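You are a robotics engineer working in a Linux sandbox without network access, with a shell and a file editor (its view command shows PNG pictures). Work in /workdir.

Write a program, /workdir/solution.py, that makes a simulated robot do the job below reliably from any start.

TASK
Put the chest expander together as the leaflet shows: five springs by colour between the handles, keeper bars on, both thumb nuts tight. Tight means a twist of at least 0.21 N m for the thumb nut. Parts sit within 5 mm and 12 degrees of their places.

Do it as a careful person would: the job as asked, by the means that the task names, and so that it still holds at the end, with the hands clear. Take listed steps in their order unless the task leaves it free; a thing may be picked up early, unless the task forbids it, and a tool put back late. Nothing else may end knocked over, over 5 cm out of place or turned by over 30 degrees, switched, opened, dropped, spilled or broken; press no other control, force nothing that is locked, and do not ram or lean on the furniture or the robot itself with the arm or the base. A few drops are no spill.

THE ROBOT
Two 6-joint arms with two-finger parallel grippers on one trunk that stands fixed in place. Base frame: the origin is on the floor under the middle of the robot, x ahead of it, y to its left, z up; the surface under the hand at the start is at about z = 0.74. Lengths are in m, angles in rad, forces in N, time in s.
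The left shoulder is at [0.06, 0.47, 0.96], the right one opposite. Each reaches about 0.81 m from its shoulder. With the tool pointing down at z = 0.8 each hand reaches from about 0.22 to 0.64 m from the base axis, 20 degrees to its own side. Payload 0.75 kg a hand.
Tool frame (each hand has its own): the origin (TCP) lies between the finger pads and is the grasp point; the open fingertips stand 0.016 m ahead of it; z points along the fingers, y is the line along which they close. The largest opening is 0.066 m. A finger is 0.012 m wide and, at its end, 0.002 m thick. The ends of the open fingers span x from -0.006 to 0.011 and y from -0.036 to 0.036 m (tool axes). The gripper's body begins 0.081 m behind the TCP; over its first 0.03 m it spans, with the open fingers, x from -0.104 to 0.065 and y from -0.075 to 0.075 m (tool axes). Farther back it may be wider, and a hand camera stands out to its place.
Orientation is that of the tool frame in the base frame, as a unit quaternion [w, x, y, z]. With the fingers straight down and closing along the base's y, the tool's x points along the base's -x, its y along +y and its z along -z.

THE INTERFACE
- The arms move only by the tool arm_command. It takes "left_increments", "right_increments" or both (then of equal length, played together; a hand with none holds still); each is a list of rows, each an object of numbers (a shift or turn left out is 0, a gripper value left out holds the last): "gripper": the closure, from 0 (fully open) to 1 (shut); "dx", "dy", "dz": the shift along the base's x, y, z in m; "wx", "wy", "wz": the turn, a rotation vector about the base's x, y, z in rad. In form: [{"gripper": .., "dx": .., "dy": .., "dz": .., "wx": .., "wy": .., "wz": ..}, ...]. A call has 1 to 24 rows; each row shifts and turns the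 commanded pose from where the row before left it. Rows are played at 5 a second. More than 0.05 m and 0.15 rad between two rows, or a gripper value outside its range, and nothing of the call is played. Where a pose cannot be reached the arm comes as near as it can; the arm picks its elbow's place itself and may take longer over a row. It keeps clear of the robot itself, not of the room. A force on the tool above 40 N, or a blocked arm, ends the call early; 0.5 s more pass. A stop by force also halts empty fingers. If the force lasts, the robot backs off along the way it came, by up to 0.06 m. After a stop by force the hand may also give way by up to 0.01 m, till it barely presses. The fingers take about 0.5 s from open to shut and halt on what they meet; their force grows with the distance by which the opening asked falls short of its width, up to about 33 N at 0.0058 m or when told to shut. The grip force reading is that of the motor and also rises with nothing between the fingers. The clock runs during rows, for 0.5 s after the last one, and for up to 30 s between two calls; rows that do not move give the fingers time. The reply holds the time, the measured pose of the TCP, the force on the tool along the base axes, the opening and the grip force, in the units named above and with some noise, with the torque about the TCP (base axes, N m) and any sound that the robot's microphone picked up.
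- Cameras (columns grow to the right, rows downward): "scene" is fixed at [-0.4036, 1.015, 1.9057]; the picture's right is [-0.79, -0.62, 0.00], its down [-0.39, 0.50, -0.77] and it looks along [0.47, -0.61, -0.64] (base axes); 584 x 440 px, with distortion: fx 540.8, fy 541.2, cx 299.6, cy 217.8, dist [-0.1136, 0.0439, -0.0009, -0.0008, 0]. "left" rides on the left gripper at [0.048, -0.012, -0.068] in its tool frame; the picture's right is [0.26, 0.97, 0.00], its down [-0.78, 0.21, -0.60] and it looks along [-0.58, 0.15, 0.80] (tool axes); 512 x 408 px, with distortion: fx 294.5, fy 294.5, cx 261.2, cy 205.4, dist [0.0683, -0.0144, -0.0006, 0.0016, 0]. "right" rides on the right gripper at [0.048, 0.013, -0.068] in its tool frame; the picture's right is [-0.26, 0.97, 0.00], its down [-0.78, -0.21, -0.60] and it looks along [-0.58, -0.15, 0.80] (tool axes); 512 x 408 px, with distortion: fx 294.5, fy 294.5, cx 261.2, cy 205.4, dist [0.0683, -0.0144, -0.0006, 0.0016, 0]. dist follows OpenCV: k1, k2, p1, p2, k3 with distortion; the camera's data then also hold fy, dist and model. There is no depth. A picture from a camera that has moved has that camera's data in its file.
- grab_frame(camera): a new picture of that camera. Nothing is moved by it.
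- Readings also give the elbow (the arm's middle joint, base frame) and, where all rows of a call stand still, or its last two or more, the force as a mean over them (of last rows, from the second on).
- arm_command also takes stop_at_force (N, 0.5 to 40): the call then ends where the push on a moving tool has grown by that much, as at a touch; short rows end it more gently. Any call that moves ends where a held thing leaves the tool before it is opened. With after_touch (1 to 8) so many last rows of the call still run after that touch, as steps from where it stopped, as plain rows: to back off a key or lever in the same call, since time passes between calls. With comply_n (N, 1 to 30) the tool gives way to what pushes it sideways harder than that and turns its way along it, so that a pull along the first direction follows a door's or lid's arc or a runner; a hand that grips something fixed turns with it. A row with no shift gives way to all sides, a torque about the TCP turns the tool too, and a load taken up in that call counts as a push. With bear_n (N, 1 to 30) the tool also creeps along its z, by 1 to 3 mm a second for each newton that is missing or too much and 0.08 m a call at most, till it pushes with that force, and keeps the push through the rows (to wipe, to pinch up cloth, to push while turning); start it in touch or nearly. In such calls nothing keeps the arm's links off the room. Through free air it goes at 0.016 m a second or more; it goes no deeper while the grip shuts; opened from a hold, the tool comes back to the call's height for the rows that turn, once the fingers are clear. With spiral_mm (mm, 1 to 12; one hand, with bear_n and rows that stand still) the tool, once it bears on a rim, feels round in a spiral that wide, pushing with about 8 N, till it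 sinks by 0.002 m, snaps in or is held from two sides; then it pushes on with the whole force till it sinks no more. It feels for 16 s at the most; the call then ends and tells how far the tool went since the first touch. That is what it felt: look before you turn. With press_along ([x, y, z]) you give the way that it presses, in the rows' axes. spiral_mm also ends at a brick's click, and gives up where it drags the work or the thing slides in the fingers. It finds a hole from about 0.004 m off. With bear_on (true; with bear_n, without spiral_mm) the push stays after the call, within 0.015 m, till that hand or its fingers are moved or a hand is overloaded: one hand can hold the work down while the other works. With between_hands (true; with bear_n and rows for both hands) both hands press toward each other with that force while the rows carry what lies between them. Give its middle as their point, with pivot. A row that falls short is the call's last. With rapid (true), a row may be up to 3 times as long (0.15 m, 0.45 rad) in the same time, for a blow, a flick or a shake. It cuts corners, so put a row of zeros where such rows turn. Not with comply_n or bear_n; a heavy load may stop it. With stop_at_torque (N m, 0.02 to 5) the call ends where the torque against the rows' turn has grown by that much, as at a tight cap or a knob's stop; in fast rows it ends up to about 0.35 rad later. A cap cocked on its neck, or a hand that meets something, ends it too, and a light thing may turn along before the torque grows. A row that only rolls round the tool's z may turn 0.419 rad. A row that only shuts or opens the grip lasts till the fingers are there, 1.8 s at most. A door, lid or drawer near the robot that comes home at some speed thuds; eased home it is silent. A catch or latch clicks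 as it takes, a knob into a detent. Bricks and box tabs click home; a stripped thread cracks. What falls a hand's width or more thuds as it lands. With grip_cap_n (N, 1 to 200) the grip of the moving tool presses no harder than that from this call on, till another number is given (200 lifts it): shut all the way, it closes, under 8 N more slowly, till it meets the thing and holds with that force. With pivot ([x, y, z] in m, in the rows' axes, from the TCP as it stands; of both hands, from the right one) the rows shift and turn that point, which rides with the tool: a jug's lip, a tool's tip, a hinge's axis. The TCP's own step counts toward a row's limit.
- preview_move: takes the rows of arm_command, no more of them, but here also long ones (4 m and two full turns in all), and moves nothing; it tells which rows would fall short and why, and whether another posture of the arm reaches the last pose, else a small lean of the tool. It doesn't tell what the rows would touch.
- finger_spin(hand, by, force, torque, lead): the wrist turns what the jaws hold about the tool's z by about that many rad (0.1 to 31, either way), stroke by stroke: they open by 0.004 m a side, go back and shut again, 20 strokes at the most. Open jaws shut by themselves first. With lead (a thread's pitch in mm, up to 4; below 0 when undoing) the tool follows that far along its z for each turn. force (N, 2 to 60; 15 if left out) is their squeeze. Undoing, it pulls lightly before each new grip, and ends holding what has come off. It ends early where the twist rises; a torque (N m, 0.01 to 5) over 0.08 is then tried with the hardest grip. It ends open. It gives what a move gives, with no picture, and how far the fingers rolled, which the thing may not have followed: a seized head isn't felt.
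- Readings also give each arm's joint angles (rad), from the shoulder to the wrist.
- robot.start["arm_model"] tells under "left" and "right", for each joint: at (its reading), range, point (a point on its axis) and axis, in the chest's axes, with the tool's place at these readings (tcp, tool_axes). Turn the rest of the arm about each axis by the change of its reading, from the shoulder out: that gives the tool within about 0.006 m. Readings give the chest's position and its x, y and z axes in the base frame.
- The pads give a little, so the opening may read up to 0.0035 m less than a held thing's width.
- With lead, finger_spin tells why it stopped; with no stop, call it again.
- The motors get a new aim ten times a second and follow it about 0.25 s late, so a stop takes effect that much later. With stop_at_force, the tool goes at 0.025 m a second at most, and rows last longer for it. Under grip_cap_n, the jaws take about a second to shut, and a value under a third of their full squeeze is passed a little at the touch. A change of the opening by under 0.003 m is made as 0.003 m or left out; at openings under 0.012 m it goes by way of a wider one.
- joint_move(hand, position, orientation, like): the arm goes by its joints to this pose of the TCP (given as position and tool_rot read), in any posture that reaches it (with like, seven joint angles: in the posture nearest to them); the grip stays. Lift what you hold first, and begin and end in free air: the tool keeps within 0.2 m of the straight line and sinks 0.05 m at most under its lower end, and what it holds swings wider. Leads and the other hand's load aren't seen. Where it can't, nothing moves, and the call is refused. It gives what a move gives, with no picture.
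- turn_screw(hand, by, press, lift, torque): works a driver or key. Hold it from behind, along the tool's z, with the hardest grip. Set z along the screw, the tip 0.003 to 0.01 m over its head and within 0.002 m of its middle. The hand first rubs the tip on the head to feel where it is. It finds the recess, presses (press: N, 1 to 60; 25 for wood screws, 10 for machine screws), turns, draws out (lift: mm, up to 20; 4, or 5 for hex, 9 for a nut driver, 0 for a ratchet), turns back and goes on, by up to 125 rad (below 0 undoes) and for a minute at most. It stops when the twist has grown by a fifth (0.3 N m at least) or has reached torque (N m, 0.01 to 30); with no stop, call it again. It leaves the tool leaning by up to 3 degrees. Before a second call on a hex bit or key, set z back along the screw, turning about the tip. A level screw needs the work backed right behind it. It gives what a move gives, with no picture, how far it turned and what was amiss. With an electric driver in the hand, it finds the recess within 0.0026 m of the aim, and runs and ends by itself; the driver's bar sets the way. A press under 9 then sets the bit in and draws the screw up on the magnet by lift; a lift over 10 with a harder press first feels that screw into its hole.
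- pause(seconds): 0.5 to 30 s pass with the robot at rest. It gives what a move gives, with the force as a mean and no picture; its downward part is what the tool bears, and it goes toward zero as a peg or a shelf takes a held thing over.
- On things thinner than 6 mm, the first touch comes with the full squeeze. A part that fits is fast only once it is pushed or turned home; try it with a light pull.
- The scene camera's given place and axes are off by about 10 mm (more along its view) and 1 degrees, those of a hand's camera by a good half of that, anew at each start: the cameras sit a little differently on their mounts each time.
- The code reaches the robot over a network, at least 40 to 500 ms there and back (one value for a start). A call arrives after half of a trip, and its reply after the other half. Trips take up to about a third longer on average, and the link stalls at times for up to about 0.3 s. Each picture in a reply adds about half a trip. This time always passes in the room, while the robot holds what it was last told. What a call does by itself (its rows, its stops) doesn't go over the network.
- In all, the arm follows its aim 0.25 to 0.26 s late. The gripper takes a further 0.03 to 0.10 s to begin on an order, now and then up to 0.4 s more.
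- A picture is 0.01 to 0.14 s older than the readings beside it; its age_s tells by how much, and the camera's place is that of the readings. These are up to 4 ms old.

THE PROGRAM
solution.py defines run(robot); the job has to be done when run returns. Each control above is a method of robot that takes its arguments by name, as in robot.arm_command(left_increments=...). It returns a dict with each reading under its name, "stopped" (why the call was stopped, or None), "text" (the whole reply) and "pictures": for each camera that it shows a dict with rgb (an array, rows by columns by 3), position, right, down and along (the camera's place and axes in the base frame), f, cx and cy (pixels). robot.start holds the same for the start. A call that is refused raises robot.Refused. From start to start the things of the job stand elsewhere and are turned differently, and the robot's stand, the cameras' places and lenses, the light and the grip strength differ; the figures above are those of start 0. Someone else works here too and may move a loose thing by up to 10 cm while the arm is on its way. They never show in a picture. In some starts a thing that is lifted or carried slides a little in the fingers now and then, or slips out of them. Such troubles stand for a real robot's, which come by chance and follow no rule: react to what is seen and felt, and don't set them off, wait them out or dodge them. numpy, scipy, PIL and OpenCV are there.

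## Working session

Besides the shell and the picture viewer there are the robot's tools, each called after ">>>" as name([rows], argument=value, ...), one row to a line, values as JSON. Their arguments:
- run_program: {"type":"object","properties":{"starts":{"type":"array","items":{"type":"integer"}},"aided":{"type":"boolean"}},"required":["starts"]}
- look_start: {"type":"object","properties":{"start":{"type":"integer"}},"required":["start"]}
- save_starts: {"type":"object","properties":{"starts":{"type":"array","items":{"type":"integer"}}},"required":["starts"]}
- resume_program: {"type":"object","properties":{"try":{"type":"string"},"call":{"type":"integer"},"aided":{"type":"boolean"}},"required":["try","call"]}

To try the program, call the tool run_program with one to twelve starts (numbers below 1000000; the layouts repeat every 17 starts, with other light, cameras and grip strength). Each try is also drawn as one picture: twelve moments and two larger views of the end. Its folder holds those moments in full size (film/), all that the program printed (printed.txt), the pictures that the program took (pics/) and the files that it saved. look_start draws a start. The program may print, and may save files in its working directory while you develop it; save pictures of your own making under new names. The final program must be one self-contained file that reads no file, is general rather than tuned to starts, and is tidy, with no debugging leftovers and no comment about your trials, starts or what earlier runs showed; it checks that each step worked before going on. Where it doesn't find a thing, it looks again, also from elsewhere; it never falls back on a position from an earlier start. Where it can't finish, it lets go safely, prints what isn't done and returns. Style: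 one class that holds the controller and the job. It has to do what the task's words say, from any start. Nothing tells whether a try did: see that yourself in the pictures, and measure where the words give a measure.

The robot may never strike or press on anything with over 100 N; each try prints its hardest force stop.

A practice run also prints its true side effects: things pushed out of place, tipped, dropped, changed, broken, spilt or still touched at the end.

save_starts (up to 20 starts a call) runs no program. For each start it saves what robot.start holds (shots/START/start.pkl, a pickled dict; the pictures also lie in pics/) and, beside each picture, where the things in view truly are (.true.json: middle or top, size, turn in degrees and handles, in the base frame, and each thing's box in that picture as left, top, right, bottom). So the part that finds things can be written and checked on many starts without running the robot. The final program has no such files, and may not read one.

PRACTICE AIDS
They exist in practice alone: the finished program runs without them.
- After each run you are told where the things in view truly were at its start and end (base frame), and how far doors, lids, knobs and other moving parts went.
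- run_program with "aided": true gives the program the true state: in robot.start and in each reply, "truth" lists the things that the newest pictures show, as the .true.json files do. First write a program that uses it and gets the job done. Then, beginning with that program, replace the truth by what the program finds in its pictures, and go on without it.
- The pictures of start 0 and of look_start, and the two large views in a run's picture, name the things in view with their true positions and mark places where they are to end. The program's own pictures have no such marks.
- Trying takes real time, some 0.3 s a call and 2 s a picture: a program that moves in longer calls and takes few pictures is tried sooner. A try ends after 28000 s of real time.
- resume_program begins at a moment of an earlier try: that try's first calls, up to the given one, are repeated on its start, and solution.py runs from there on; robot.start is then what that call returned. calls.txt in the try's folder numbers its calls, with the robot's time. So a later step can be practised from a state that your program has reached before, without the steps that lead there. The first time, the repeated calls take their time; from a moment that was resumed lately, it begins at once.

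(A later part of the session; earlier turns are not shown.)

```bash
cd /workdir; wc -l src/*.py; cat src/a_geom.py
```

```text
   475 src/a_geom.py
   333 src/b_filter.py
   172 src/c_motion.py
    79 src/d_survey.py
   221 src/e_handle.py
   456 src/f_job.py
    11 src/x1.py
    12 src/x2.py
    17 src/x3.py
     5 src/x4.py
     7 src/x5.py
    38 src/x6.py
    36 src/x7.py
    17 src/x8.py
    20 src/x9.py
    81 src/z_dev.py
  1980 total
"""Assembles the chest expander: two handles, five springs, two keeper bars, two thumb nuts.

The hand cameras fit edge models of the parts. One Kalman filter holds the poses of all parts
together with the errors of both arms, so every picture also calibrates the arm that took it.
Lengths are in metres and angles in radians; the part drawings are in millimetres.
"""
import itertools
from functools import partial
from types import SimpleNamespace

import cv2
import numpy as np
from scipy.spatial import ConvexHull
from scipy.spatial.transform import Rotation

TABLE = 0.74                        # height of the table top
BOARD = 0.008                       # thickness of the two boards
JOINTS = [0, 1, 3, 4, 5, 6]         # the readings that belong to real joints
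SENSES = 8                          # edge directions that are told apart
# hue and its spread in degrees, least and greatest saturation
HUES = {"orange": (27, 7, 0.45, 1.1), "yellow": (45, 9, 0.45, 1.1), "blue": (218, 18, 0.4, 1.1),
        "red": (2, 11, 0.45, 1.1), "beige": (40, 20, 0.1, 0.45)}
TINTS = list(HUES) + ["dark", "light"]
TIP = np.array([0.004, 0, 0.016])   # the middle between the fingertips in the tool frame
EYES = np.array([(-0.12, 0, 0), (0.12, 0, 0)])          # of a spring
HOLES = np.array([(0, -0.03, 0), (0, 0.03, 0)])         # points that steer a keeper bar
WHOLE = SimpleNamespace(low=np.array([-0.218, -0.072, 0]), high=np.array([0.218, 0.072, 0]))     # the expander
MAP_CORNER, MAP_SIZE, MAP_PITCH = np.array([0.1, -0.9]), (200, 450), 0.004     # the map of the table


# ---------------------------------------------------------------------------------- geometry

def turn(vector):
    return Rotation.from_rotvec(vector).as_matrix()


def frame(position=(0, 0, 0), rotation=(0, 0, 0)):
    """A 4 x 4 pose from a position and a rotation vector or matrix."""
    pose = np.eye(4)
    pose[:3, :3] = rotation if np.ndim(rotation) == 2 else turn(np.array(rotation, float))
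    pose[:3, 3] = position
    return pose


def flat(x, y, z, yaw=0.0):
    return frame((x, y, z), (0, 0, yaw))


def inverse(pose):
    return frame(-pose[:3, :3].T @ pose[:3, 3], pose[:3, :3].T)


def carry(pose, points):
    return np.asarray(points) @ pose[:3, :3].T + pose[:3, 3]


def step(six):
    return frame(six[:3], six[3:])


def twist(pose):
    return np.r_[pose[:3, 3], Rotation.from_matrix(pose[:3, :3]).as_rotvec()]


def adjoint(pose):
    """Carries a small twist (shift, turn) out of the given frame."""
    rotation = pose[:3, :3]
    return np.block([[rotation, np.cross(pose[:3, 3], rotation.T).T], [np.zeros((3, 3)), rotation]])


def yaw_of(pose):
    return np.arctan2(pose[1, 0], pose[0, 0])


def wrap(angle, period=2 * np.pi):
    return (angle + period / 2) % period - period / 2


def spread(*sigmas):
    return np.diag(np.square(sigmas))


# ------------------------------------------------------------------------------- part models

def box(xs, ys, zs, bevel=0.0):
    ranges = np.array([xs, ys, zs], float)
    inner = ranges + [bevel, -bevel]
    return np.array([corner for k in range(3) for corner in itertools.product(
        *[ranges[i] if i == k else inner[i] for i in range(3)])])


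def lathe(axis, centre, profile, sides=24):
    """Rings about a coordinate axis, given as (place along it, radius)."""
    angle = np.arange(sides) * 2 * np.pi / sides
    rings = [np.c_[np.full(sides, at), radius * np.cos(angle), radius * np.sin(angle)] for at, radius in profile]
    return np.roll(np.vstack(rings), axis, axis=1) + centre


def shape(solids, rims=(), tints=(), length=None, spacing=1.5, crease=60):
    """Samples the edges of convex solids and the rims of holes; tints are coloured spots on top."""
    edges, planes, up = [], [], np.array([0, 0, 1.0])
    for corners in solids:
        corners = np.unique(corners, axis=0) * 1e-3
        hull = ConvexHull(corners)
        normals = hull.equations[:, :3]
        planes.append(np.unique(hull.equations.round(6), axis=0))
        for i, k in np.argwhere(hull.neighbors > np.arange(len(normals))[:, None]):
            first, second = normals[i], normals[hull.neighbors[i, k]]
            if first @ second < 0.9998:
                edges.append((*corners[np.delete(hull.simplices[i], k)], first, second, first + second,
                              first @ second < np.cos(np.radians(crease))))
    for ring in rims:
        ring = ring * 1e-3
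        edges += [(a, b, up, up, ring.mean(0) - a, True) for a, b in zip(ring, np.roll(ring, 1, axis=0))]
    samples = []
    for a, b, *rest in edges:
        count = max(1, round(np.linalg.norm(b - a) * 1e3 / spacing))
        samples += [(a + (b - a) * (k + 0.5) / count, (b - a) / count, *rest) for k in range(count)]
    points, runs, first, second, outward, sharp = map(np.array, zip(*samples))
    weights = np.ones(len(points))
    if length is not None:
        weights[np.abs(runs[:, length]) < 0.95 * np.linalg.norm(runs, axis=1)] = 2.5
    spots = [(*spot, TINTS.index(tint)) for tint, places in tints for spot in places]
    spots = np.array(spots, float).reshape(-1, 4)
    return SimpleNamespace(points=points, runs=runs, first=first, second=second, outward=outward, sharp=sharp,
                           weights=weights, trust=weights, planes=planes, spots=spots[:, :3] * 1e-3, tints=spots[:, 3].astype(int),
                           low=points.min(0), high=points.max(0))


def handle_shape(barred=False):
    """Origin under the stud, x toward the springs, y along the bar; with or without its keeper bar."""
    solids = [box((-11.6, 11.6), (-71.7, 71.7), (0, 10), 0.8),
              lathe(1, (-85.15, 0, 13.25), [(-60.9, 10.5), (-35, 12.55), (0, 12.87), (35, 12.55), (60.9, 10.5)]),
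              lathe(2, (0, 0, 0), [(10, 2.9), (32, 2.9), (33, 2.1)], 16)]
    if barred:
        solids.append(box((-10, 10), (-70, 70), (12.5, 21.5)))
    else:
        solids += [lathe(2, (0, y, 0), [(10, 2.6), (20.3, 2.6), (21.8, 1.7)], 16) for y in (-56, -28, 28, 56)]
    holes = [lathe(2, (0, y, 0), [(21.5, 3.32)], 16) for y in (-56, -28, 28, 56) if barred]
    for side in (1, -1):
        solids.append(lathe(1, (-85.15, 0, 13.25), [(side * 60.9, 12.73), (side * 71, 12.73)]))
        solids.append(np.array([(x, side * y, z) for y in (61.4, 70.6)
                                for x, z in ((-10.6, 0.5), (-10.6, 9.67), (-77, 22.35), (-77, 1))]))
    dark = [(-7, y, 10.1) for y in range(-60, 61, 20)] + [(x, y, 9 - x / 5) for x in (-30, -60) for y in (-66, 66)]
    light = [(x, y, 21.5) for x in (-5, 5) for y in range(-42, 43, 28) if barred]
    orange = [(-85, y, 26.2) for y in range(-50, 51, 10)]
    model = shape(solids, holes, [("orange", orange), ("dark", dark), ("light", light)])
    if barred:
        model.trust = np.where((model.points[:, 2] > 0.012) & (model.points[:, 0] > -0.0102), 0.15, 1)     # it has play
    return model


def spring_shape(colour):
    """Origin in the middle, x along the spring, the eyes level."""
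    solids, rims = [lathe(0, (0, 0, 0), [(-35, 7.5), (35, 7.5)])], []
    for end in (1, -1):
        solids += [lathe(0, (0, 0, 0), [(end * 35, 6.43), (end * 96.35, 6.43), (end * 103.4, 2.6)]),
                   lathe(2, (end * 120, 0, 0), [(-1.25, 8), (1.25, 8)]),
                   box(sorted((end * 103.4, end * 112.6)), (-3.1, 3.1), (-1.25, 1.25))]
        rims.append(lathe(2, (end * 120, 0, 0), [(1.25, 4.2)], 16))
    model = shape(solids, rims, [(colour, [(x, 0, 7.5) for x in range(-30, 31, 6)])], length=0)
    x, y, z = np.abs(model.points.T) * 1e3
    model.weights[(x > 35.1) & (x < 103.5)] = 0.15                          # the ribbed coils have no clear outline
    model.weights[(x > 103.5) & (model.points[:, 2] < 1e-3)] = 0            # only the eyes' upper faces stand out
    model.weights[(x > 103.3) & (x < 113) & (y < 3)] = 0                    # no seams where the solids meet
    model.weights[(x > 34.9) & (x < 35.1) & (np.hypot(y, z) < 7)] = 0
    return model


def keeper_shape():
    """Origin under the middle hole, y along the bar."""
    holes = [lathe(2, (0, y, 0), [(9, 3.32)], 16) for y in range(-56, 57, 28)]
    light = [(x, y, 9) for x in (-5, 5) for y in range(-42, 43, 28)]
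    return shape([box((-10, 10), (-70, 70), (0, 9))], holes, [("light", light)], length=1)


def nut_shape():
    """Origin under the collar."""
    return shape([lathe(2, (0, 0, 0), [(4.8, 13.64), (14.8, 13.64)], 36)], [lathe(2, (0, 0, 0), [(14.8, 2.96)], 16)],
                 [("yellow", lathe(2, (0, 0, 0), [(14.8, 9)], 8))])


def board_shape(tint, rails):
    """Origin under the middle, x along the long side."""
    bare = [(x, y, 8) for x in (-80, -40, 0, 40, 80) for y in (-63, -21, 21, 63)]
    if not rails:
        bare = [(x, y, 8) for x in (-138, -70, 0, 70, 138) for y in (-98, 0, 98) if abs(x) > 100 or y]
    solids = [box((-145, 145), (-105, 105), (0, 8))] + [box((x - 6, x + 6), (-99, 99), (7, 18)) for x in rails]
    model = shape(solids, tints=[(tint, bare)], spacing=3)
    model.weights *= np.isin(np.round(model.points[:, 2] * 1e3, 2), (8, 18))        # only the upper edges stand out
    return model


def finger_solids(width):
    """The tapering ends of both fingers in the tool frame."""
    section = [(8.87, 0, 1.7, 16), (-1.12, 0, 1.7, 16), (16.3, 3.83, 18.7, -22), (-28.7, 7.66, 35.7, -60)]
    return [np.array([(x, side * (width * 500 + y), z) for x, *ys, z in section for y in ys]) for side in (1, -1)]


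def finger_shape(width):
    """Only the outline that stands out against the background."""
    dark = [(x, side * (width * 500 + y), z) for side in (1, -1) for x, y, z in ((4, 0, 12), (12, 4, 0), (-4, 1, 4))]
    model = shape(finger_solids(width), tints=[("dark", dark)], crease=179)
    x, y, z = model.points.T
    inner = (x < -0.002) & (np.abs(y) < width / 2 + 0.006) & (z > -0.04)
    model.weights *= (z > -0.016) | inner
    return model


def hand_shape(width):
    """All of a gripper that may hide something."""
    sections = ((-14, 16, 3.5, 19, -19), (-22, 29, 5, 27, -33), (-30, 34, 7, 34, -50), (-40, 34, 9, 42, -80))
    roots = [np.array([(x, side * (width * 500 + y), z) for *xy, z in sections for x in xy[:2] for y in xy[2:]])
             for side in (1, -1)]
    return shape(finger_solids(width) + roots + [box((-104, 65), (-75, 75), (-200, -81))], spacing=50)


def hidden(model, eye, points, grow=-1.5e-4):
    """Which points the model hides from the eye; all in the model's frame."""
    hit = np.zeros(len(points), bool)
    for planes in model.planes:
        room = grow - planes[:, :3] @ eye - planes[:, 3]
        rate = (points - eye) @ planes[:, :3].T
        share = room / np.where(np.abs(rate) < 1e-12, 1e-12, rate)
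        hit |= np.where(rate < 0, share, 0).max(1) < np.minimum(np.where(rate >= 0, share, 1).min(1), 1)
    return hit


def outline(model, eye):
    """The samples on the silhouette and on the creases that face the eye."""
    sight = eye - model.points
    first, second = (model.first * sight).sum(1) > 0, (model.second * sight).sum(1) > 0
    return np.flatnonzero(((first != second) | (first & model.sharp)) & (model.weights > 0))


# ---------------------------------------------------------------------------------- pictures

def prepare(image, valid):
    """The gradients of a picture and its cues: one map for each edge direction and each tint."""
    smooth = cv2.GaussianBlur(image, (0, 0), 0.7)
    gx, gy = cv2.Scharr(smooth, -1, 1, 0) / 32, cv2.Scharr(smooth, -1, 0, 1) / 32
    xx, xy, yy = (np.einsum("ijk,ijk->ij", a, b) for a, b in ((gx, gx), (gx, gy), (gy, gy)))
    energy = xx + yy + 1e-6
    grain = float(np.sqrt(np.median(energy[valid]))) if valid.any() else 1.0
    strength = energy / (energy + (5 + 2 * grain) ** 2)
    cos, sin = (xx - yy) / energy, 2 * xy / energy
    cues = [strength * np.maximum(cos * float(np.cos(a)) + sin * float(np.sin(a)), 0) ** 2
            for a in np.arange(SENSES) * 2 * np.pi / SENSES]
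    hue, saturation, value = cv2.split(cv2.cvtColor(smooth.clip(0, 255) / 255, cv2.COLOR_RGB2HSV))
    glare = np.clip((value - 0.95) / 0.04, 0, 1)                            # overexposure shifts and pales a colour
    for middle, width, least, most in HUES.values():
        band = np.clip(np.minimum(saturation - least + 0.1 * glare, most - saturation) / 0.1 + 0.5, 0, 1)
        off = wrap(hue - middle, 360) / (width + 8 * glare)
        cues.append(np.exp(-0.5 * off ** 2) * band * np.clip(value / 0.1 - 2, 0, 1))
    cues += [np.clip((0.42 - value) / 0.1, 0, 1), np.clip(np.minimum(value - 0.25, 0.5 - saturation) / 0.1, 0, 1)]
    return SimpleNamespace(image=image, valid=valid, gx=gx, gy=gy, grain=grain, cues=np.array(cues), blurred={})


def blurred_cues(view, sigma):
    """The cues, widened so that a near miss still scores; what is out of sight counts little."""
    if sigma not in view.blurred:
        maps = np.array([cv2.GaussianBlur(cue, (0, 0), sigma) for cue in view.cues * view.valid])
        maps[:SENSES] = np.minimum(maps[:SENSES] * max(1.0, 0.7 * sigma), 1)
        maps[:, ~view.valid] = 0.25
        view.blurred[sigma] = maps
    return view.blurred[sigma]


def project(view, points):
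    return points[..., :2] / np.maximum(points[..., 2:], 1e-3) * view.lens[0, 0] + view.lens[:2, 2]


def pixels(view, points):
    """Rows and columns of points in the camera's frame, kept within the picture."""
    places = np.rint(project(view, points)).astype(int).clip(0, np.array(view.valid.shape[::-1]) - 1)
    return places[..., 1], places[..., 0]


def image_edges(view, model, pose, chosen):
    """Camera points, pixel places, pixel normals and pixel lengths of the chosen samples."""
    points = carry(pose, model.points[chosen])
    places = project(view, points)
    runs = project(view, points + model.runs[chosen] @ pose[:3, :3].T) - places
    lengths = np.linalg.norm(runs, axis=1) + 1e-9
    return points, places, np.c_[-runs[:, 1], runs[:, 0]] / lengths[:, None], lengths


def sense_of(normals):
    return np.rint(np.arctan2(normals[:, 1], normals[:, 0]) / np.pi * SENSES).astype(int) % SENSES


def edge_rates(view, pose, points, normals):
    """Pixels that each edge moves along its normal for a small twist of the model."""
    depth = points[:, 2]
    rates = np.c_[normals, -(normals * points[:, :2]).sum(1) / depth] * (view.lens[0, 0] / depth)[:, None]
    rates = rates @ pose[:3, :3]
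    return np.c_[rates, np.cross(carry(inverse(pose), points), rates)]


def nearest_edges(view, places, normals, reach):
    """Offset and strength of the likeliest edge along each normal."""
    along = np.arange(-reach - 1, reach + 1.01, 0.5)
    grid = (places[:, None] + along[None, :, None] * normals[:, None]).astype(np.float32)
    gx, gy = (cv2.remap(g, grid[..., 0], grid[..., 1], cv2.INTER_CUBIC) for g in (view.gx, view.gy))
    nx, ny = normals.T[:, :, None, None]
    across, aside = np.linalg.norm(gx * nx + gy * ny, axis=2), np.linalg.norm(gy * nx - gx * ny, axis=2)
    before, here, after = across[:, :-2], across[:, 1:-1], across[:, 2:]
    peak = (here >= before) & (here > after) & (here > 1.5 * aside[:, 1:-1]) & (here > 1 + 1.5 * view.grain)
    offsets = along[1:-1] + 0.25 * (before - after) / np.minimum(before - 2 * here + after, -1e-6)
    strengths = peak * here / (here + 8)
    best = (strengths * np.exp(-0.5 * np.minimum(offsets / (0.6 * reach), 30) ** 2)).argmax(1)
    rows = np.arange(len(places))
    return np.where(peak[rows, best], offsets[rows, best], 0), strengths[rows, best]


def search(view, model, pose, doubt, chosen, spots, random):
    """The pose near the expected one that best matches the cues, by sampling ever more narrowly."""
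    points, _, normals, lengths = image_edges(view, model, pose, chosen)
    rates = edge_rates(view, pose, points, normals)
    blur = np.sqrt(np.mean(((rates @ doubt) * rates).sum(1)))
    if blur < 0.8:
        return pose
    share = lengths * model.weights[chosen]
    picked = np.searchsorted(np.cumsum(share) / share.sum(), (np.arange(120) + 0.5) / 120)
    probes = np.vstack([model.points[chosen[picked]], model.spots[spots]]).astype(np.float32)
    layers = np.r_[sense_of(normals[picked]), SENSES + model.tints[spots]]
    weights = np.r_[np.full(120, 1 / 120), np.full(len(spots), 0.4 / max(len(model.spots), 1))]
    values, axes = np.linalg.eigh(doubt)
    root = axes * np.sqrt(values.clip(0))
    count = int(np.clip(150 * blur, 300, 2500))
    best, scale = np.zeros((1, 6)), 1.2
    while blur * scale > 0.6:
        tries = np.vstack([best, best[random.integers(len(best), size=count)] + scale * random.normal(size=(count, 6))])
        moves = tries @ root.T
        rotations = (pose[:3, :3] @ turn(moves[:, 3:])).astype(np.float32)
        moved = probes @ rotations.transpose(0, 2, 1) + carry(pose, moves[:, :3]).astype(np.float32)[:, None]
        cues = blurred_cues(view, 1 if blur * scale < 4 else 2.5 if blur * scale < 12 else 5)
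        scores = cues[(layers, *pixels(view, moved))] @ weights - 0.004 * np.square(tries).sum(1)
        best, scale = tries[np.argsort(-scores)[:max(6, count // 40)]], scale * 0.6
    return pose @ step(root @ best[0])


def refine(view, model, pose, expected, doubt, chosen):
    """Fits the samples to the nearest edges. Gives the pose, what the picture tells of it, and the support."""
    prior = np.zeros((7, 7))
    prior[:6, :6], prior[6, 6] = np.linalg.inv(doubt + 1e-12 * np.eye(6)), 1 / 0.3 ** 2
    swell = 0.0
    for reach in (4, 3, 3, 2, 2, 1.5, 1.5):
        points, places, normals, lengths = image_edges(view, model, pose, chosen)
        rates = edge_rates(view, pose, points, normals)
        rates = np.c_[rates, np.sign((rates[:, :3] * model.outward[chosen]).sum(1))]
        offsets, strengths = nearest_edges(view, places + swell * rates[:, 6:] * normals, normals, reach)
        weights = strengths * np.minimum(lengths / 3, 1) * np.minimum(model.trust[chosen], 1)
        weights /= (1 + (offsets / (0.5 * reach)) ** 2) ** 2 * 0.5 ** 2
        info, pull = rates.T @ (rates * weights[:, None]), rates.T @ (weights * offsets)
        change = np.linalg.solve(info + prior, pull + prior @ np.r_[twist(inverse(pose) @ expected), -swell])
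        pose, swell, pull = pose @ step(change[:6]), swell + change[6], pull - info @ change
    # All outlines may look a little too wide or too narrow; that freedom is taken out of the result.
    link = info[:6, 6] / (info[6, 6] + prior[6, 6])
    pull = pull[:6] - link * (pull[6] - prior[6, 6] * swell)
    info = info[:6, :6] - np.outer(link, info[6, :6])
    middle = np.average(points, axis=0, weights=lengths)
    lever = adjoint(frame(carry(inverse(pose), middle)))
    floor = lever @ spread(*[1e-4 + 5e-4 * middle[2]] * 3, *[0.002] * 3) @ lever.T
    soften = np.linalg.inv(np.eye(6) + info @ floor)
    near = np.maximum(1.0, 3.5e-4 * view.lens[0, 0] / points[:, 2])
    matched = (strengths > 0) & (np.abs(offsets) < near)
    return SimpleNamespace(pose=pose, info=soften @ info, pull=soften @ pull, size=lengths.sum(),
                           support=max(np.average(matched, weights=lengths * w[chosen]) for w in (model.weights, model.trust)))


def from_above(view, camera, height, corner, size, pitch):
    """The picture as a map of a level plane: columns along x and rows along y from the corner."""
    plane = inverse(camera) @ np.array([[pitch, 0, corner[0]], [0, pitch, corner[1]], [0, 0, height], [0, 0, 1]])
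    warp = dict(M=view.lens @ plane[:3], dsize=size, flags=cv2.INTER_LINEAR | cv2.WARP_INVERSE_MAP)
    ahead = np.add.outer(np.arange(size[1]) * plane[2, 1], np.arange(size[0]) * plane[2, 0]) + plane[2, 2] > 0.02
    return cv2.warpPerspective(view.image, borderMode=cv2.BORDER_REPLICATE, **warp), \
        (cv2.warpPerspective(view.valid.astype(np.float32), **warp) > 0.99) & ahead


def match(cues, model, period, pitch):
    """Best score and heading of the model's top view at every place of a map of cues."""
    chosen = outline(model, np.array([1e-3, 1e-3, 10.0]))
    chosen = chosen[~hidden(model, np.array([1e-3, 1e-3, 10.0]), model.points[chosen])]
    share = np.linalg.norm(model.runs[chosen, :2], axis=1) * model.weights[chosen]
    chosen = chosen[np.searchsorted(np.cumsum(share) / share.sum(), (np.arange(60) + 0.5) / 60)]
    probes = np.vstack([model.points[chosen], model.spots])
    weights = np.r_[np.full(60, 1 / 60), np.full(len(model.spots), 0.6 / len(model.spots))].astype(np.float32)
    pad = int(np.linalg.norm(probes, axis=1).max() / pitch) + 2
    rows, columns = cues.shape[1:]
    padded = np.pad(cues, ((0, 0), (pad, pad), (pad, pad)), constant_values=0.25)
    best, heading = np.zeros((2, rows, columns), np.float32)
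    for yaw in np.arange(0, max(period, 0.01), np.radians(4)):
        rotation = turn((0, 0, yaw))
        runs = model.runs[chosen] @ rotation.T
        layers = np.r_[sense_of(np.c_[-runs[:, 1], runs[:, 0]]), SENSES + model.tints]
        total = np.zeros((rows, columns), np.float32)
        for layer, weight, (x, y, _) in zip(layers, weights, np.rint(probes @ rotation.T / pitch).astype(int) + pad):
            total += weight * padded[layer, y:y + rows, x:x + columns]
        heading[total > best] = yaw
        best = np.maximum(best, total)
    return best, heading


# -------------------------------------------------------------------------------- kinematics

def chain(arm, joints):
    """The tool's pose at these joint angles, and the twist that each joint gives it."""
    pose, pivots, axes = np.eye(4), [], []
    for point, axis, rotation in zip(arm.points, arm.axes, turn(arm.axes * (joints - arm.zero)[:, None])):
        pivots.append(carry(pose, point))
        axes.append(pose[:3, :3] @ axis)
        pose = pose @ frame(point - rotation @ point, rotation)
    return pose @ arm.home, np.hstack([np.cross(pivots, axes), axes]).T


def solve(arm, goal, joints):
    """The joint angles near the given ones that put the tool at the goal, or None."""
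    for _ in range(40):
        pose, twists = chain(arm, joints)
        gap, rates = twist(inverse(pose) @ goal), adjoint(inverse(pose)) @ twists
        if np.abs(gap).max() < 1e-5:
            return joints
        change = np.linalg.solve(rates.T @ rates + 1e-6 * np.eye(6), rates.T @ gap)
        joints = joints + change * min(1, 0.4 / np.abs(change).max())
        joints[2] = max(joints[2], 0.25)
    return None


def downward(position, yaw, tilt=0.0, lean=0.0):
    """A tool pose with the fingers down and its x along the heading. They tilt toward its -x and lean sideways."""
    return flat(*position, yaw) @ frame(rotation=(np.pi + lean, 0, 0)) @ frame(rotation=(0, -tilt, 0))


def strain(arm, poses):
    """A quick measure of how hard these tool poses are for an arm, there and somewhat higher; infinite if too hard."""
    wrist = poses[..., :3, 3] - 0.2 * poses[..., :3, 2] - arm.points[1] - arm.shift
    radius = np.hypot(wrist[..., 0], wrist[..., 1])
    stretch = np.hypot(radius, np.maximum(np.abs(wrist[..., 2]), np.abs(wrist[..., 2] + 0.08)))
    roll = np.abs(wrap(np.arctan2(poses[..., 1, 0], poses[..., 0, 0]) - np.arctan2(wrist[..., 1], wrist[..., 0]) + np.pi))
    cost = np.maximum(stretch - 0.56, 0) * 8 + np.maximum(0.3 - radius, 0) * 5 + 0.02 * roll ** 2
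    return np.where((stretch < 0.596) & (radius > 0.2) & (roll < 2.75), cost, np.inf)


def holds(places, leans=(0,)):
    """Tool poses in a part's frame. A place is (middle of the fingertips, heading, width, cost, is it round)."""
    found = []
    for place, tilt, lean in itertools.product(places, (0, 0.17, 0.32, 0.45, -0.17, -0.32), leans):
        tip, yaw, width, cost, is_round = place
        tip = np.array(tip) * 1e-3 + (0, 0, 0.004 * abs(tilt) + 0.008 * abs(lean))
        found.append(SimpleNamespace(pose=downward(tip, yaw, tilt, lean) @ frame(-TIP), width=width * 1e-3,
                                     tilt=tilt, lean=lean, round=is_round,
                                     cost=cost + abs(tilt) * (1.5 if tilt < 0 else 1) + 4 * abs(lean)))
    return found


def inside(model, points, grow):
    return any(((points @ planes[:, :3].T + planes[:, 3]).max(1) < grow).any() for planes in model.planes)


def raised(pose, height):
    return frame((0, 0, height)) @ pose


class Expander:
    """The controller and the job."""

    PLAY = np.array([1.2, 1.2, 1.5, 2.0, 2.0, 2.5]) * 1e-3     # slack between a motor and its link
    BAND = np.array([5, 13, 9.5, 3, 2, 3]) * 1e-3              # first guess of how far each joint trails its aim
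    SAG = np.array([0, -12, -6, 0, -6, 0]) * 1e-3               # and of how far it hangs off its aim
    OPEN = 0.066
    NUT = np.array([0.0025, 0, 0.021])                          # the foot of a nut that is turned, in the tool frame
    TWIST = 0.21                                                # N m that make a nut tight
    CLEAR = TABLE + 0.1                                         # the TCP's least height on the way
```

```bash
cd /workdir; cat src/b_filter.py
```

```text
    def __init__(self, robot):
        self.robot, self.reply = robot, robot.start
        self.random = np.random.default_rng(0)
        self.doubt, self.site, self.undone = np.zeros((0, 0)), None, [("the whole expander", None, None)]
        self.leeway = 0.003                                     # how far out of square the expander may be
        self.arms = self.left, self.right = self.new_arm("left", 1), self.new_arm("right", -1)
        handle, keeper, nut, quarter = handle_shape(), keeper_shape(), nut_shape(), np.pi / 2
        handle.holds = holds([((0, y, 3), yaw, 23.2, 0, False) for y in (14, -14) for yaw in (quarter, -quarter)]
                             + [((-85, 0, 9), yaw, 25.6, 0.15, True) for yaw in (quarter, -quarter)], (0, 0.15, -0.15))
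        keeper.holds = holds([((0, 0, 3), yaw, 20, 0, False) for yaw in (quarter, -quarter)], (0, 0.15, -0.15, 0.28, -0.28))
        nut.holds = holds([((1.5 * np.cos(yaw), 1.5 * np.sin(yaw), 3.5), yaw, 27.2, 0, False)
                           for yaw in np.arange(12) * np.pi / 6])
        self.barred = handle_shape(barred=True)
        self.barred.holds = [hold for hold in handle.holds if hold.round]
        self.handles = [self.new_part("handle", handle, 2 * np.pi, 0.004, 0.012) for _ in range(2)]
        self.springs = [self.new_part(colour + " spring", spring_shape(colour), np.pi, 0.019, 0.0)
                        for colour in ("yellow", "blue", "red", "blue", "yellow")]
        for spring in self.springs:
            spring.model.holds = holds([((x, 0, -3.5), yaw, 12.9, 0, True) for x, yaw in ((90, 0), (-90, np.pi))])
        self.boards = [self.new_part(tint + " board", board_shape(tint, rails), np.pi, 0.0, BOARD)
                       for tint, rails in (("beige", ()), ("dark", (-120, 120)))]
        self.keepers = [self.new_part("keeper bar", keeper, np.pi, 0.007, 0.009) for _ in range(2)]
        self.nuts = [self.new_part("thumb nut", nut, 0.0, 0.007, 0.013) for _ in range(2)]
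        self.parts = self.boards + self.handles + [self.springs[k] for k in (2, 1, 3, 0, 4)] + self.keepers + self.nuts

    # ------------------------------------------------------------------------------ the filter

    def new_state(self, sigmas):
        first = len(self.doubt)
        self.doubt = np.pad(self.doubt, (0, len(sigmas)))
        self.doubt[first:, first:] = spread(*sigmas)
        return slice(first, first + len(sigmas))

    def new_arm(self, name, side):
        start = self.robot.start
        model, picture = start["arm_model"][name], start["pictures"][name]
        chest = frame(start["chest position"], np.transpose(start["chest axes"]))
        axes = np.array(model["axis"])[JOINTS] @ chest[:3, :3].T
        arm = SimpleNamespace(
            name=name, side=side, zero=np.array(model["at"])[JOINTS], limits=np.array(model["range"])[JOINTS],
            points=carry(chest, np.array(model["point"])[JOINTS]), axes=axes / np.linalg.norm(axes, axis=1)[:, None],
            home=chest @ step(twist(frame(model["tcp"], np.transpose(model["tool_axes"])))),
            joints=np.array(start[name + "_joint angles"])[JOINTS], width=start[name + "_grip_width"],
            offsets=np.zeros(6), play=np.zeros(6), shift=np.zeros(3), band=self.BAND, bias=self.SAG,
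            part=None, shut=False, adrift=True, down=False, tight=False, drag=None, skew=0.0,
            at_offsets=self.new_state([0.04] * 6), at_play=self.new_state(self.PLAY),
            at_shift=self.new_state([0.004] * 3), at_mount=self.new_state([0.005] * 3 + [0.008] * 3))
        arm.aim = arm.joints + self.SAG
        camera = frame(picture["position"], np.transpose([picture[axis] for axis in ("right", "down", "along")]))
        arm.mount = inverse(chain(arm, arm.joints)[0]) @ step(twist(camera))
        arm.lens = np.array([[picture["f"], 0, picture["cx"]], [0, picture["f"], picture["cy"]], [0, 0, 1]])
        true_lens = arm.lens + np.diag([0, picture["fy"] - picture["f"], 0])
        arm.grid = cv2.initUndistortRectifyMap(true_lens, np.array(picture["dist"], float), None, arm.lens,
                                               picture["rgb"].shape[1::-1], cv2.CV_32FC1)
        return arm

    def new_part(self, name, model, period, height, rim):
        """period: the turn after which it looks alike; height: its usual place over the table; rim: of its outline."""
        return SimpleNamespace(at=self.new_state([0.0] * 6), name=name, kind=name.split()[-1], model=model,
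                               period=period, height=height, rim=rim, home=None, pose=None, holder=None, missing=False)

    def tool(self, arm):
        """Where the tool truly is."""
        return frame(arm.shift) @ chain(arm, arm.joints + arm.offsets + arm.play)[0]

    def tool_rates(self, arm):
        rates = np.zeros((6, len(self.doubt)))
        twists = adjoint(frame(arm.shift)) @ chain(arm, arm.joints + arm.offsets + arm.play)[1]
        rates[:, arm.at_offsets], rates[:, arm.at_play], rates[:3, arm.at_shift] = twists, twists, np.eye(3)
        return rates

    def camera(self, arm):
        return self.tool(arm) @ arm.mount

    def place(self, part):
        """Where a part is in the room; part.pose is in the tool's frame while a hand holds it."""
        return self.tool(part.holder) @ part.pose if part.holder else part.pose

    def place_rates(self, part):
        rates = self.tool_rates(part.holder) if part.holder else np.zeros((6, len(self.doubt)))
        if part.at:
            rates[:, part.at] = adjoint(self.place(part))
        return rates

    def in_camera(self, arm, part):
        """The part's pose in an arm's camera, and how that changes with the state."""
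        camera, place, rates = self.camera(arm), self.place(part), self.tool_rates(arm)
        rates[:, arm.at_mount] = adjoint(camera)
        return inverse(camera) @ place, adjoint(inverse(place)) @ (self.place_rates(part) - rates)

    def correct(self, change):
        for arm in self.arms:
            arm.offsets, arm.play = arm.offsets + change[arm.at_offsets], arm.play + change[arm.at_play]
            arm.shift, arm.mount = arm.shift + change[arm.at_shift], arm.mount @ step(change[arm.at_mount])
        for part in self.parts:
            if part.pose is not None:
                part.pose = part.pose @ step(change[part.at])

    def fuse(self, expect, measured, info, pull=0.0):
        """Updates the filter with a measured pose; expect() gives the filter's own idea of it, with rates."""
        total = np.zeros(len(self.doubt))
        for _ in range(3):
            expected, rates = expect()
            gain = self.doubt @ rates.T @ np.linalg.inv(np.eye(6) + info @ rates @ self.doubt @ rates.T)
            change = gain @ (info @ (twist(inverse(expected) @ measured) + rates @ total) + pull)
            self.correct(change - total)
            total = change
        self.doubt = self.doubt - gain @ info @ rates @ self.doubt
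        self.doubt = (self.doubt + self.doubt.T) / 2

    def absorb(self, reply):
        """Takes in the readings of a reply. A joint that has moved has a new slack."""
        self.reply = reply
        for arm in self.arms:
            joints = np.array(reply[arm.name + "_joint angles"])[JOINTS]
            travel = np.abs(joints - arm.joints)
            arm.joints, arm.width = joints, reply[arm.name + "_grip_width"]
            kept = np.exp(-travel / 0.03)
            arm.play = arm.play * kept
            self.doubt[arm.at_play] *= kept[:, None]
            self.doubt[:, arm.at_play] *= kept
            self.doubt[arm.at_play, arm.at_play] += np.diag((1 - kept ** 2) * self.PLAY ** 2)
            self.doubt[arm.at_offsets, arm.at_offsets] += np.eye(6) * 0.001 ** 2 * max(*travel[:5], 0.1 * travel[5])
        return reply

    @staticmethod
    def shaken(part, shift, rise):
        """The doubt of a part whose rim may have gone so far sideways and so far up or down."""
        radius = (part.model.high - part.model.low).max() / 2
        roll = min(shift * 50, 0.4) if part.kind == "spring" else rise / radius
        return spread(shift, shift, rise, roll, rise / radius, min(shift / radius, 0.4))

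    @staticmethod
    def slid(part, amount):
        """The doubt of a held part that may have slid along the pads or turned between them."""
        lever = adjoint(inverse(part.pose) @ frame(TIP))
        most = [1, 0.0005, 1, 1 if part.holder.hold.round else 0.008, 1, 0.015]
        return lever @ spread(*np.minimum(amount * np.array([0.001, 0.0004, 0.001, 0.03, 0.03, 0.012]), most)) @ lever.T

    def shake(self, parts, shift, rise=0.0):
        for part in parts:
            self.doubt[part.at, part.at] += self.shaken(part, shift, rise)

    def forget(self, part, pose, doubt=0.0):
        """Gives a part a new pose that owes nothing to what was known of it."""
        self.doubt[part.at], self.doubt[:, part.at] = 0, 0
        self.doubt[part.at, part.at], part.pose, part.holder = doubt, pose, None

    def hand_over(self, part, holder):
        """From now on the part moves with the holder's tool, or with nothing."""
        place, rates = self.place(part), self.place_rates(part)
        part.holder, part.pose = holder, inverse(self.tool(holder)) @ place if holder else place
        change = np.eye(len(self.doubt))
        change[part.at] = adjoint(inverse(place)) @ (rates - (self.tool_rates(holder) if holder else 0))
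        self.doubt = change @ self.doubt @ change.T

    # ---------------------------------------------------------------------------------- seeing

    def develop(self, arm, picture):
        """Undistorts a picture, finds the fingers in it and masks them."""
        image = cv2.remap(picture["rgb"].astype(np.float32), *arm.grid, cv2.INTER_CUBIC, None, cv2.BORDER_REPLICATE)
        (xs, ys), (rows, columns) = arm.grid, image.shape[:2]
        valid = (xs > 3) & (xs < columns - 4) & (ys > 2) & (ys < rows - 3)
        valid[[0, -1]], valid[:, [0, -1]] = False, False
        view = prepare(image, valid)
        view.arm, view.lens, view.fits, view.things = arm, arm.lens, {}, []
        if arm.width > 0.06 and np.trace(self.doubt[arm.at_mount, arm.at_mount][:3, :3]) > 0.0005 ** 2:
            fingers = SimpleNamespace(name="fingers", model=finger_shape(arm.width), pose=np.eye(4), holder=arm, at=None)
            view.things = [(fingers.model, inverse(arm.mount))]
            fit = self.fit(view, fingers, 0.0)
            if fit and fit.support > 0.7:
                self.fuse(lambda: self.in_camera(arm, fingers), fit.pose, fit.info, fit.pull)
        xs, ys = np.meshgrid(np.arange(1.5, columns, 4), np.arange(1.5, rows, 4))
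        rays = np.c_[xs.ravel(), ys.ravel(), np.ones(xs.size)] @ np.linalg.inv(arm.lens).T
        hand = hand_shape(arm.width)
        hand.planes.pop()
        covered = hidden(hand, arm.mount[:3, 3], carry(arm.mount, rays), 8e-4).reshape(xs.shape)
        view.valid = valid & (cv2.resize(covered.astype(np.float32), (columns, rows)) < 0.3)
        view.blurred = {}
        return view

    def stage(self, view):
        """Lists everything that may hide a part, posed in the camera's frame."""
        other = self.other(view.arm)
        things = [(part.model, self.place(part)) for part in self.parts if part.pose is not None]
        back = inverse(self.camera(view.arm))
        view.things = [(model, back @ pose) for model, pose in things + [(hand_shape(other.width), self.tool(other))]]

    def other(self, arm):
        return self.right if arm is self.left else self.left

    @staticmethod
    def in_sight(view, points, things):
        """Which points of the camera's frame are in the picture and not behind one of the things."""
        clear = (points[:, 2] > 0.02) & view.valid[pixels(view, points)]
        for model, pose in things:
            middle, radius = carry(pose, (model.low + model.high) / 2), np.linalg.norm(model.high - model.low) / 2
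            nearest = points * np.clip(points @ middle / np.square(points).sum(1), 0, 1)[:, None]
            near = np.flatnonzero(clear & (np.linalg.norm(nearest - middle, axis=1) < radius + 0.005))
            if len(near):
                back = inverse(pose)
                clear[near] = ~hidden(model, back[:3, 3], carry(back, points[near]))
        return clear

    def fit(self, view, part, extra, narrow=None):
        """Looks for a part about where it is expected, with some extra doubt. None if too little of it is in sight."""
        model = part.model
        expected, rates = self.in_camera(view.arm, part)
        doubt = rates @ self.doubt @ rates.T + extra
        if narrow is not None:
            doubt = np.linalg.solve(np.eye(6) + doubt @ narrow, doubt)
        others = [(m, p) for m, p in view.things if m is not model or np.abs(p - expected).max() > 1e-6]

        def visible(pose):
            chosen = outline(model, inverse(pose)[:3, 3])
            clear = self.in_sight(view, carry(pose, np.vstack([model.points[chosen], model.spots + (0, 0, 5e-4)])),
                                  others + [(model, pose)])
            chosen, spots = chosen[clear[:len(chosen)]], np.flatnonzero(clear[len(chosen):])
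            return (chosen, spots) if image_edges(view, model, pose, chosen)[3].sum() > 50 else None

        samples = visible(expected)
        pose = samples and search(view, model, expected, doubt, *samples, self.random)
        for _ in range(2):
            samples = samples and visible(pose)
            if not samples:
                return None
            fit = refine(view, model, pose, expected, doubt, samples[0])
            pose = fit.pose
        spots = samples[1]
        cues = view.cues[(SENSES + model.tints[spots], *pixels(view, carry(pose, model.spots[spots])))]
        fit.tint = (cues.sum() + 1) / (len(cues) + 1)
        fit.share = len(samples[0]) / len(outline(model, inverse(pose)[:3, 3]))
        return fit

    def unrest(self, part):
        """Four doubts for a part: it has stayed put, or has moved a little, somewhat or much."""
        if part.holder:
            return [self.slid(part, amount) for amount in (0, 0.5, 1.5, 5)]
        return [self.shaken(part, shift, 0 if part.kind in ("handle", "board") else rise)
                for shift, rise in ((0, 0), (0.0015, 0.0003), (0.004, 0.003), (0.015, 0.004))]

    def track(self, view, part, wanted):
        """Follows a known part into a picture. A wanted one is sought further off, too."""
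        levels, best = self.unrest(part), None
        self.stage(view)
        for level in range(4 if wanted else 2):
            fit = self.fit(view, part, levels[level])
            if fit and fit.share > 0.6 and fit.support < 0.45:
                part.missing = True
            if fit and fit.tint > 0.35 and not self.taken(view, part, fit) and (
                    not best or fit.support > best.support + 0.05):
                best = fit
            if best and best.support > (0.85 if wanted and not level else 0.78):
                break
            if level and not part.holder and (not fit or fit.share < 0.2):
                break
        if not best or best.support < (0.63 if wanted else 0.72):
            return
        expected, rates = self.in_camera(view.arm, part)
        lead = best.info @ twist(inverse(expected) @ best.pose) + best.pull

        def weigh(level):
            """The evidence for a level of unrest, and by how many deviations the fit would then move the state."""
            doubt = rates @ self.doubt @ rates.T + levels[level]
            blend = np.eye(6) + best.info @ doubt
            pull = np.linalg.solve(blend, lead)
            return lead @ doubt @ pull / 2 - np.linalg.slogdet(blend)[1] / 2 - 3 * level, level, np.sqrt(pull @ doubt @ pull)

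        _, best.level, best.surprise = max(map(weigh, range(len(levels))))
        if best.surprise < 6 and (best.level < 2 or wanted and best.support > 0.72):
            self.doubt[part.at, part.at] += levels[best.level]
            self.accept(view, part, best)
        else:
            self.report("rejected", part, wanted, best.level, round(best.surprise, 1), round(best.support, 2), round(best.share, 2))

    def accept(self, view, part, fit):
        self.fuse(lambda: self.in_camera(view.arm, part), fit.pose, fit.info, fit.pull)
        view.fits[id(part)], part.missing = fit, False

    def detect(self, view, part):
        """Seeks a part of unknown place all over the table in a picture."""
        corner, pitch = np.array([0.15, view.arm.side * 0.28 - 0.5]), 0.0015
        height = TABLE + part.height
        above = prepare(*from_above(view, self.camera(view.arm), height + part.rim, corner, (440, 668), pitch))
        scores, headings = match(blurred_cues(above, 2.5)[:, ::2, ::2], part.model, part.period, 2 * pitch)
        rows, columns = np.nonzero((scores == cv2.dilate(scores, np.ones((9, 9)))) & above.valid[::2, ::2])
        doubt = spread(0.2, 0.2, 0.01 if part in self.nuts else 0.005, 0.4 if part in self.springs else 0.025, 0.025, 1.0)
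        if part in self.boards:
            doubt = spread(0.2, 0.2, 0.0003, 0.001, 0.001, 1.0)
        found = []
        for k in np.argsort(-scores[rows, columns])[:6]:
            row, column = rows[k], columns[k]
            if scores[row, column] < 0.7:
                break
            pose = flat(*corner + 2 * pitch * np.array([column, row]), height, headings[row, column])
            self.forget(part, pose, doubt)
            self.stage(view)
            sight = carry(inverse(pose), self.camera(view.arm)[:3, 3])
            narrow = spread(0, 0, 0, 0, 0, 1 / 0.06)
            narrow[:3, :3] = (np.eye(3) - np.outer(sight, sight) / (sight @ sight)) / 0.004 ** 2
            fit = self.fit(view, part, 0.0, narrow)
            self.note(view, part, fit, scores[row, column])
            if fit and fit.support > 0.68 and fit.tint > 0.45 and fit.share > 0.5 and not self.taken(view, part, fit):
                found.append((fit.support + scores[row, column], k, pose, fit))
        if not found:
            return self.forget(part, None)
        _, _, pose, fit = max(found)
        self.forget(part, pose, doubt)
        self.accept(view, part, fit)

    def taken(self, view, part, fit):
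        """Whether another part of the same kind already lies where this one seems to be."""
        spot = carry(self.camera(view.arm), fit.pose[:3, 3])
        return not part.holder and any(
            np.linalg.norm(other.pose[:3, 3] - spot) < 0.012 for other in self.parts
            if other is not part and other.pose is not None and not other.holder and other.kind == part.kind)

    def study(self, view, wanted=()):
        """Follows the known parts that a picture shows well, then seeks the wanted ones of unknown place."""
        eye = self.camera(view.arm)[:3, 3]
        unknown = [part for part in wanted if part.pose is None]
        for part in self.parts:
            if part.pose is not None:
                distance = np.linalg.norm(self.place(part)[:3, 3] - eye)
                if part in wanted or (eye[2] > TABLE + 0.25 if part in self.boards else distance < 0.33):
                    self.track(view, part, part in wanted)
        for part in unknown:
            self.detect(view, part)
        return all(id(part) in view.fits for part in wanted[:1])

    def note(self, *args):
        pass
```

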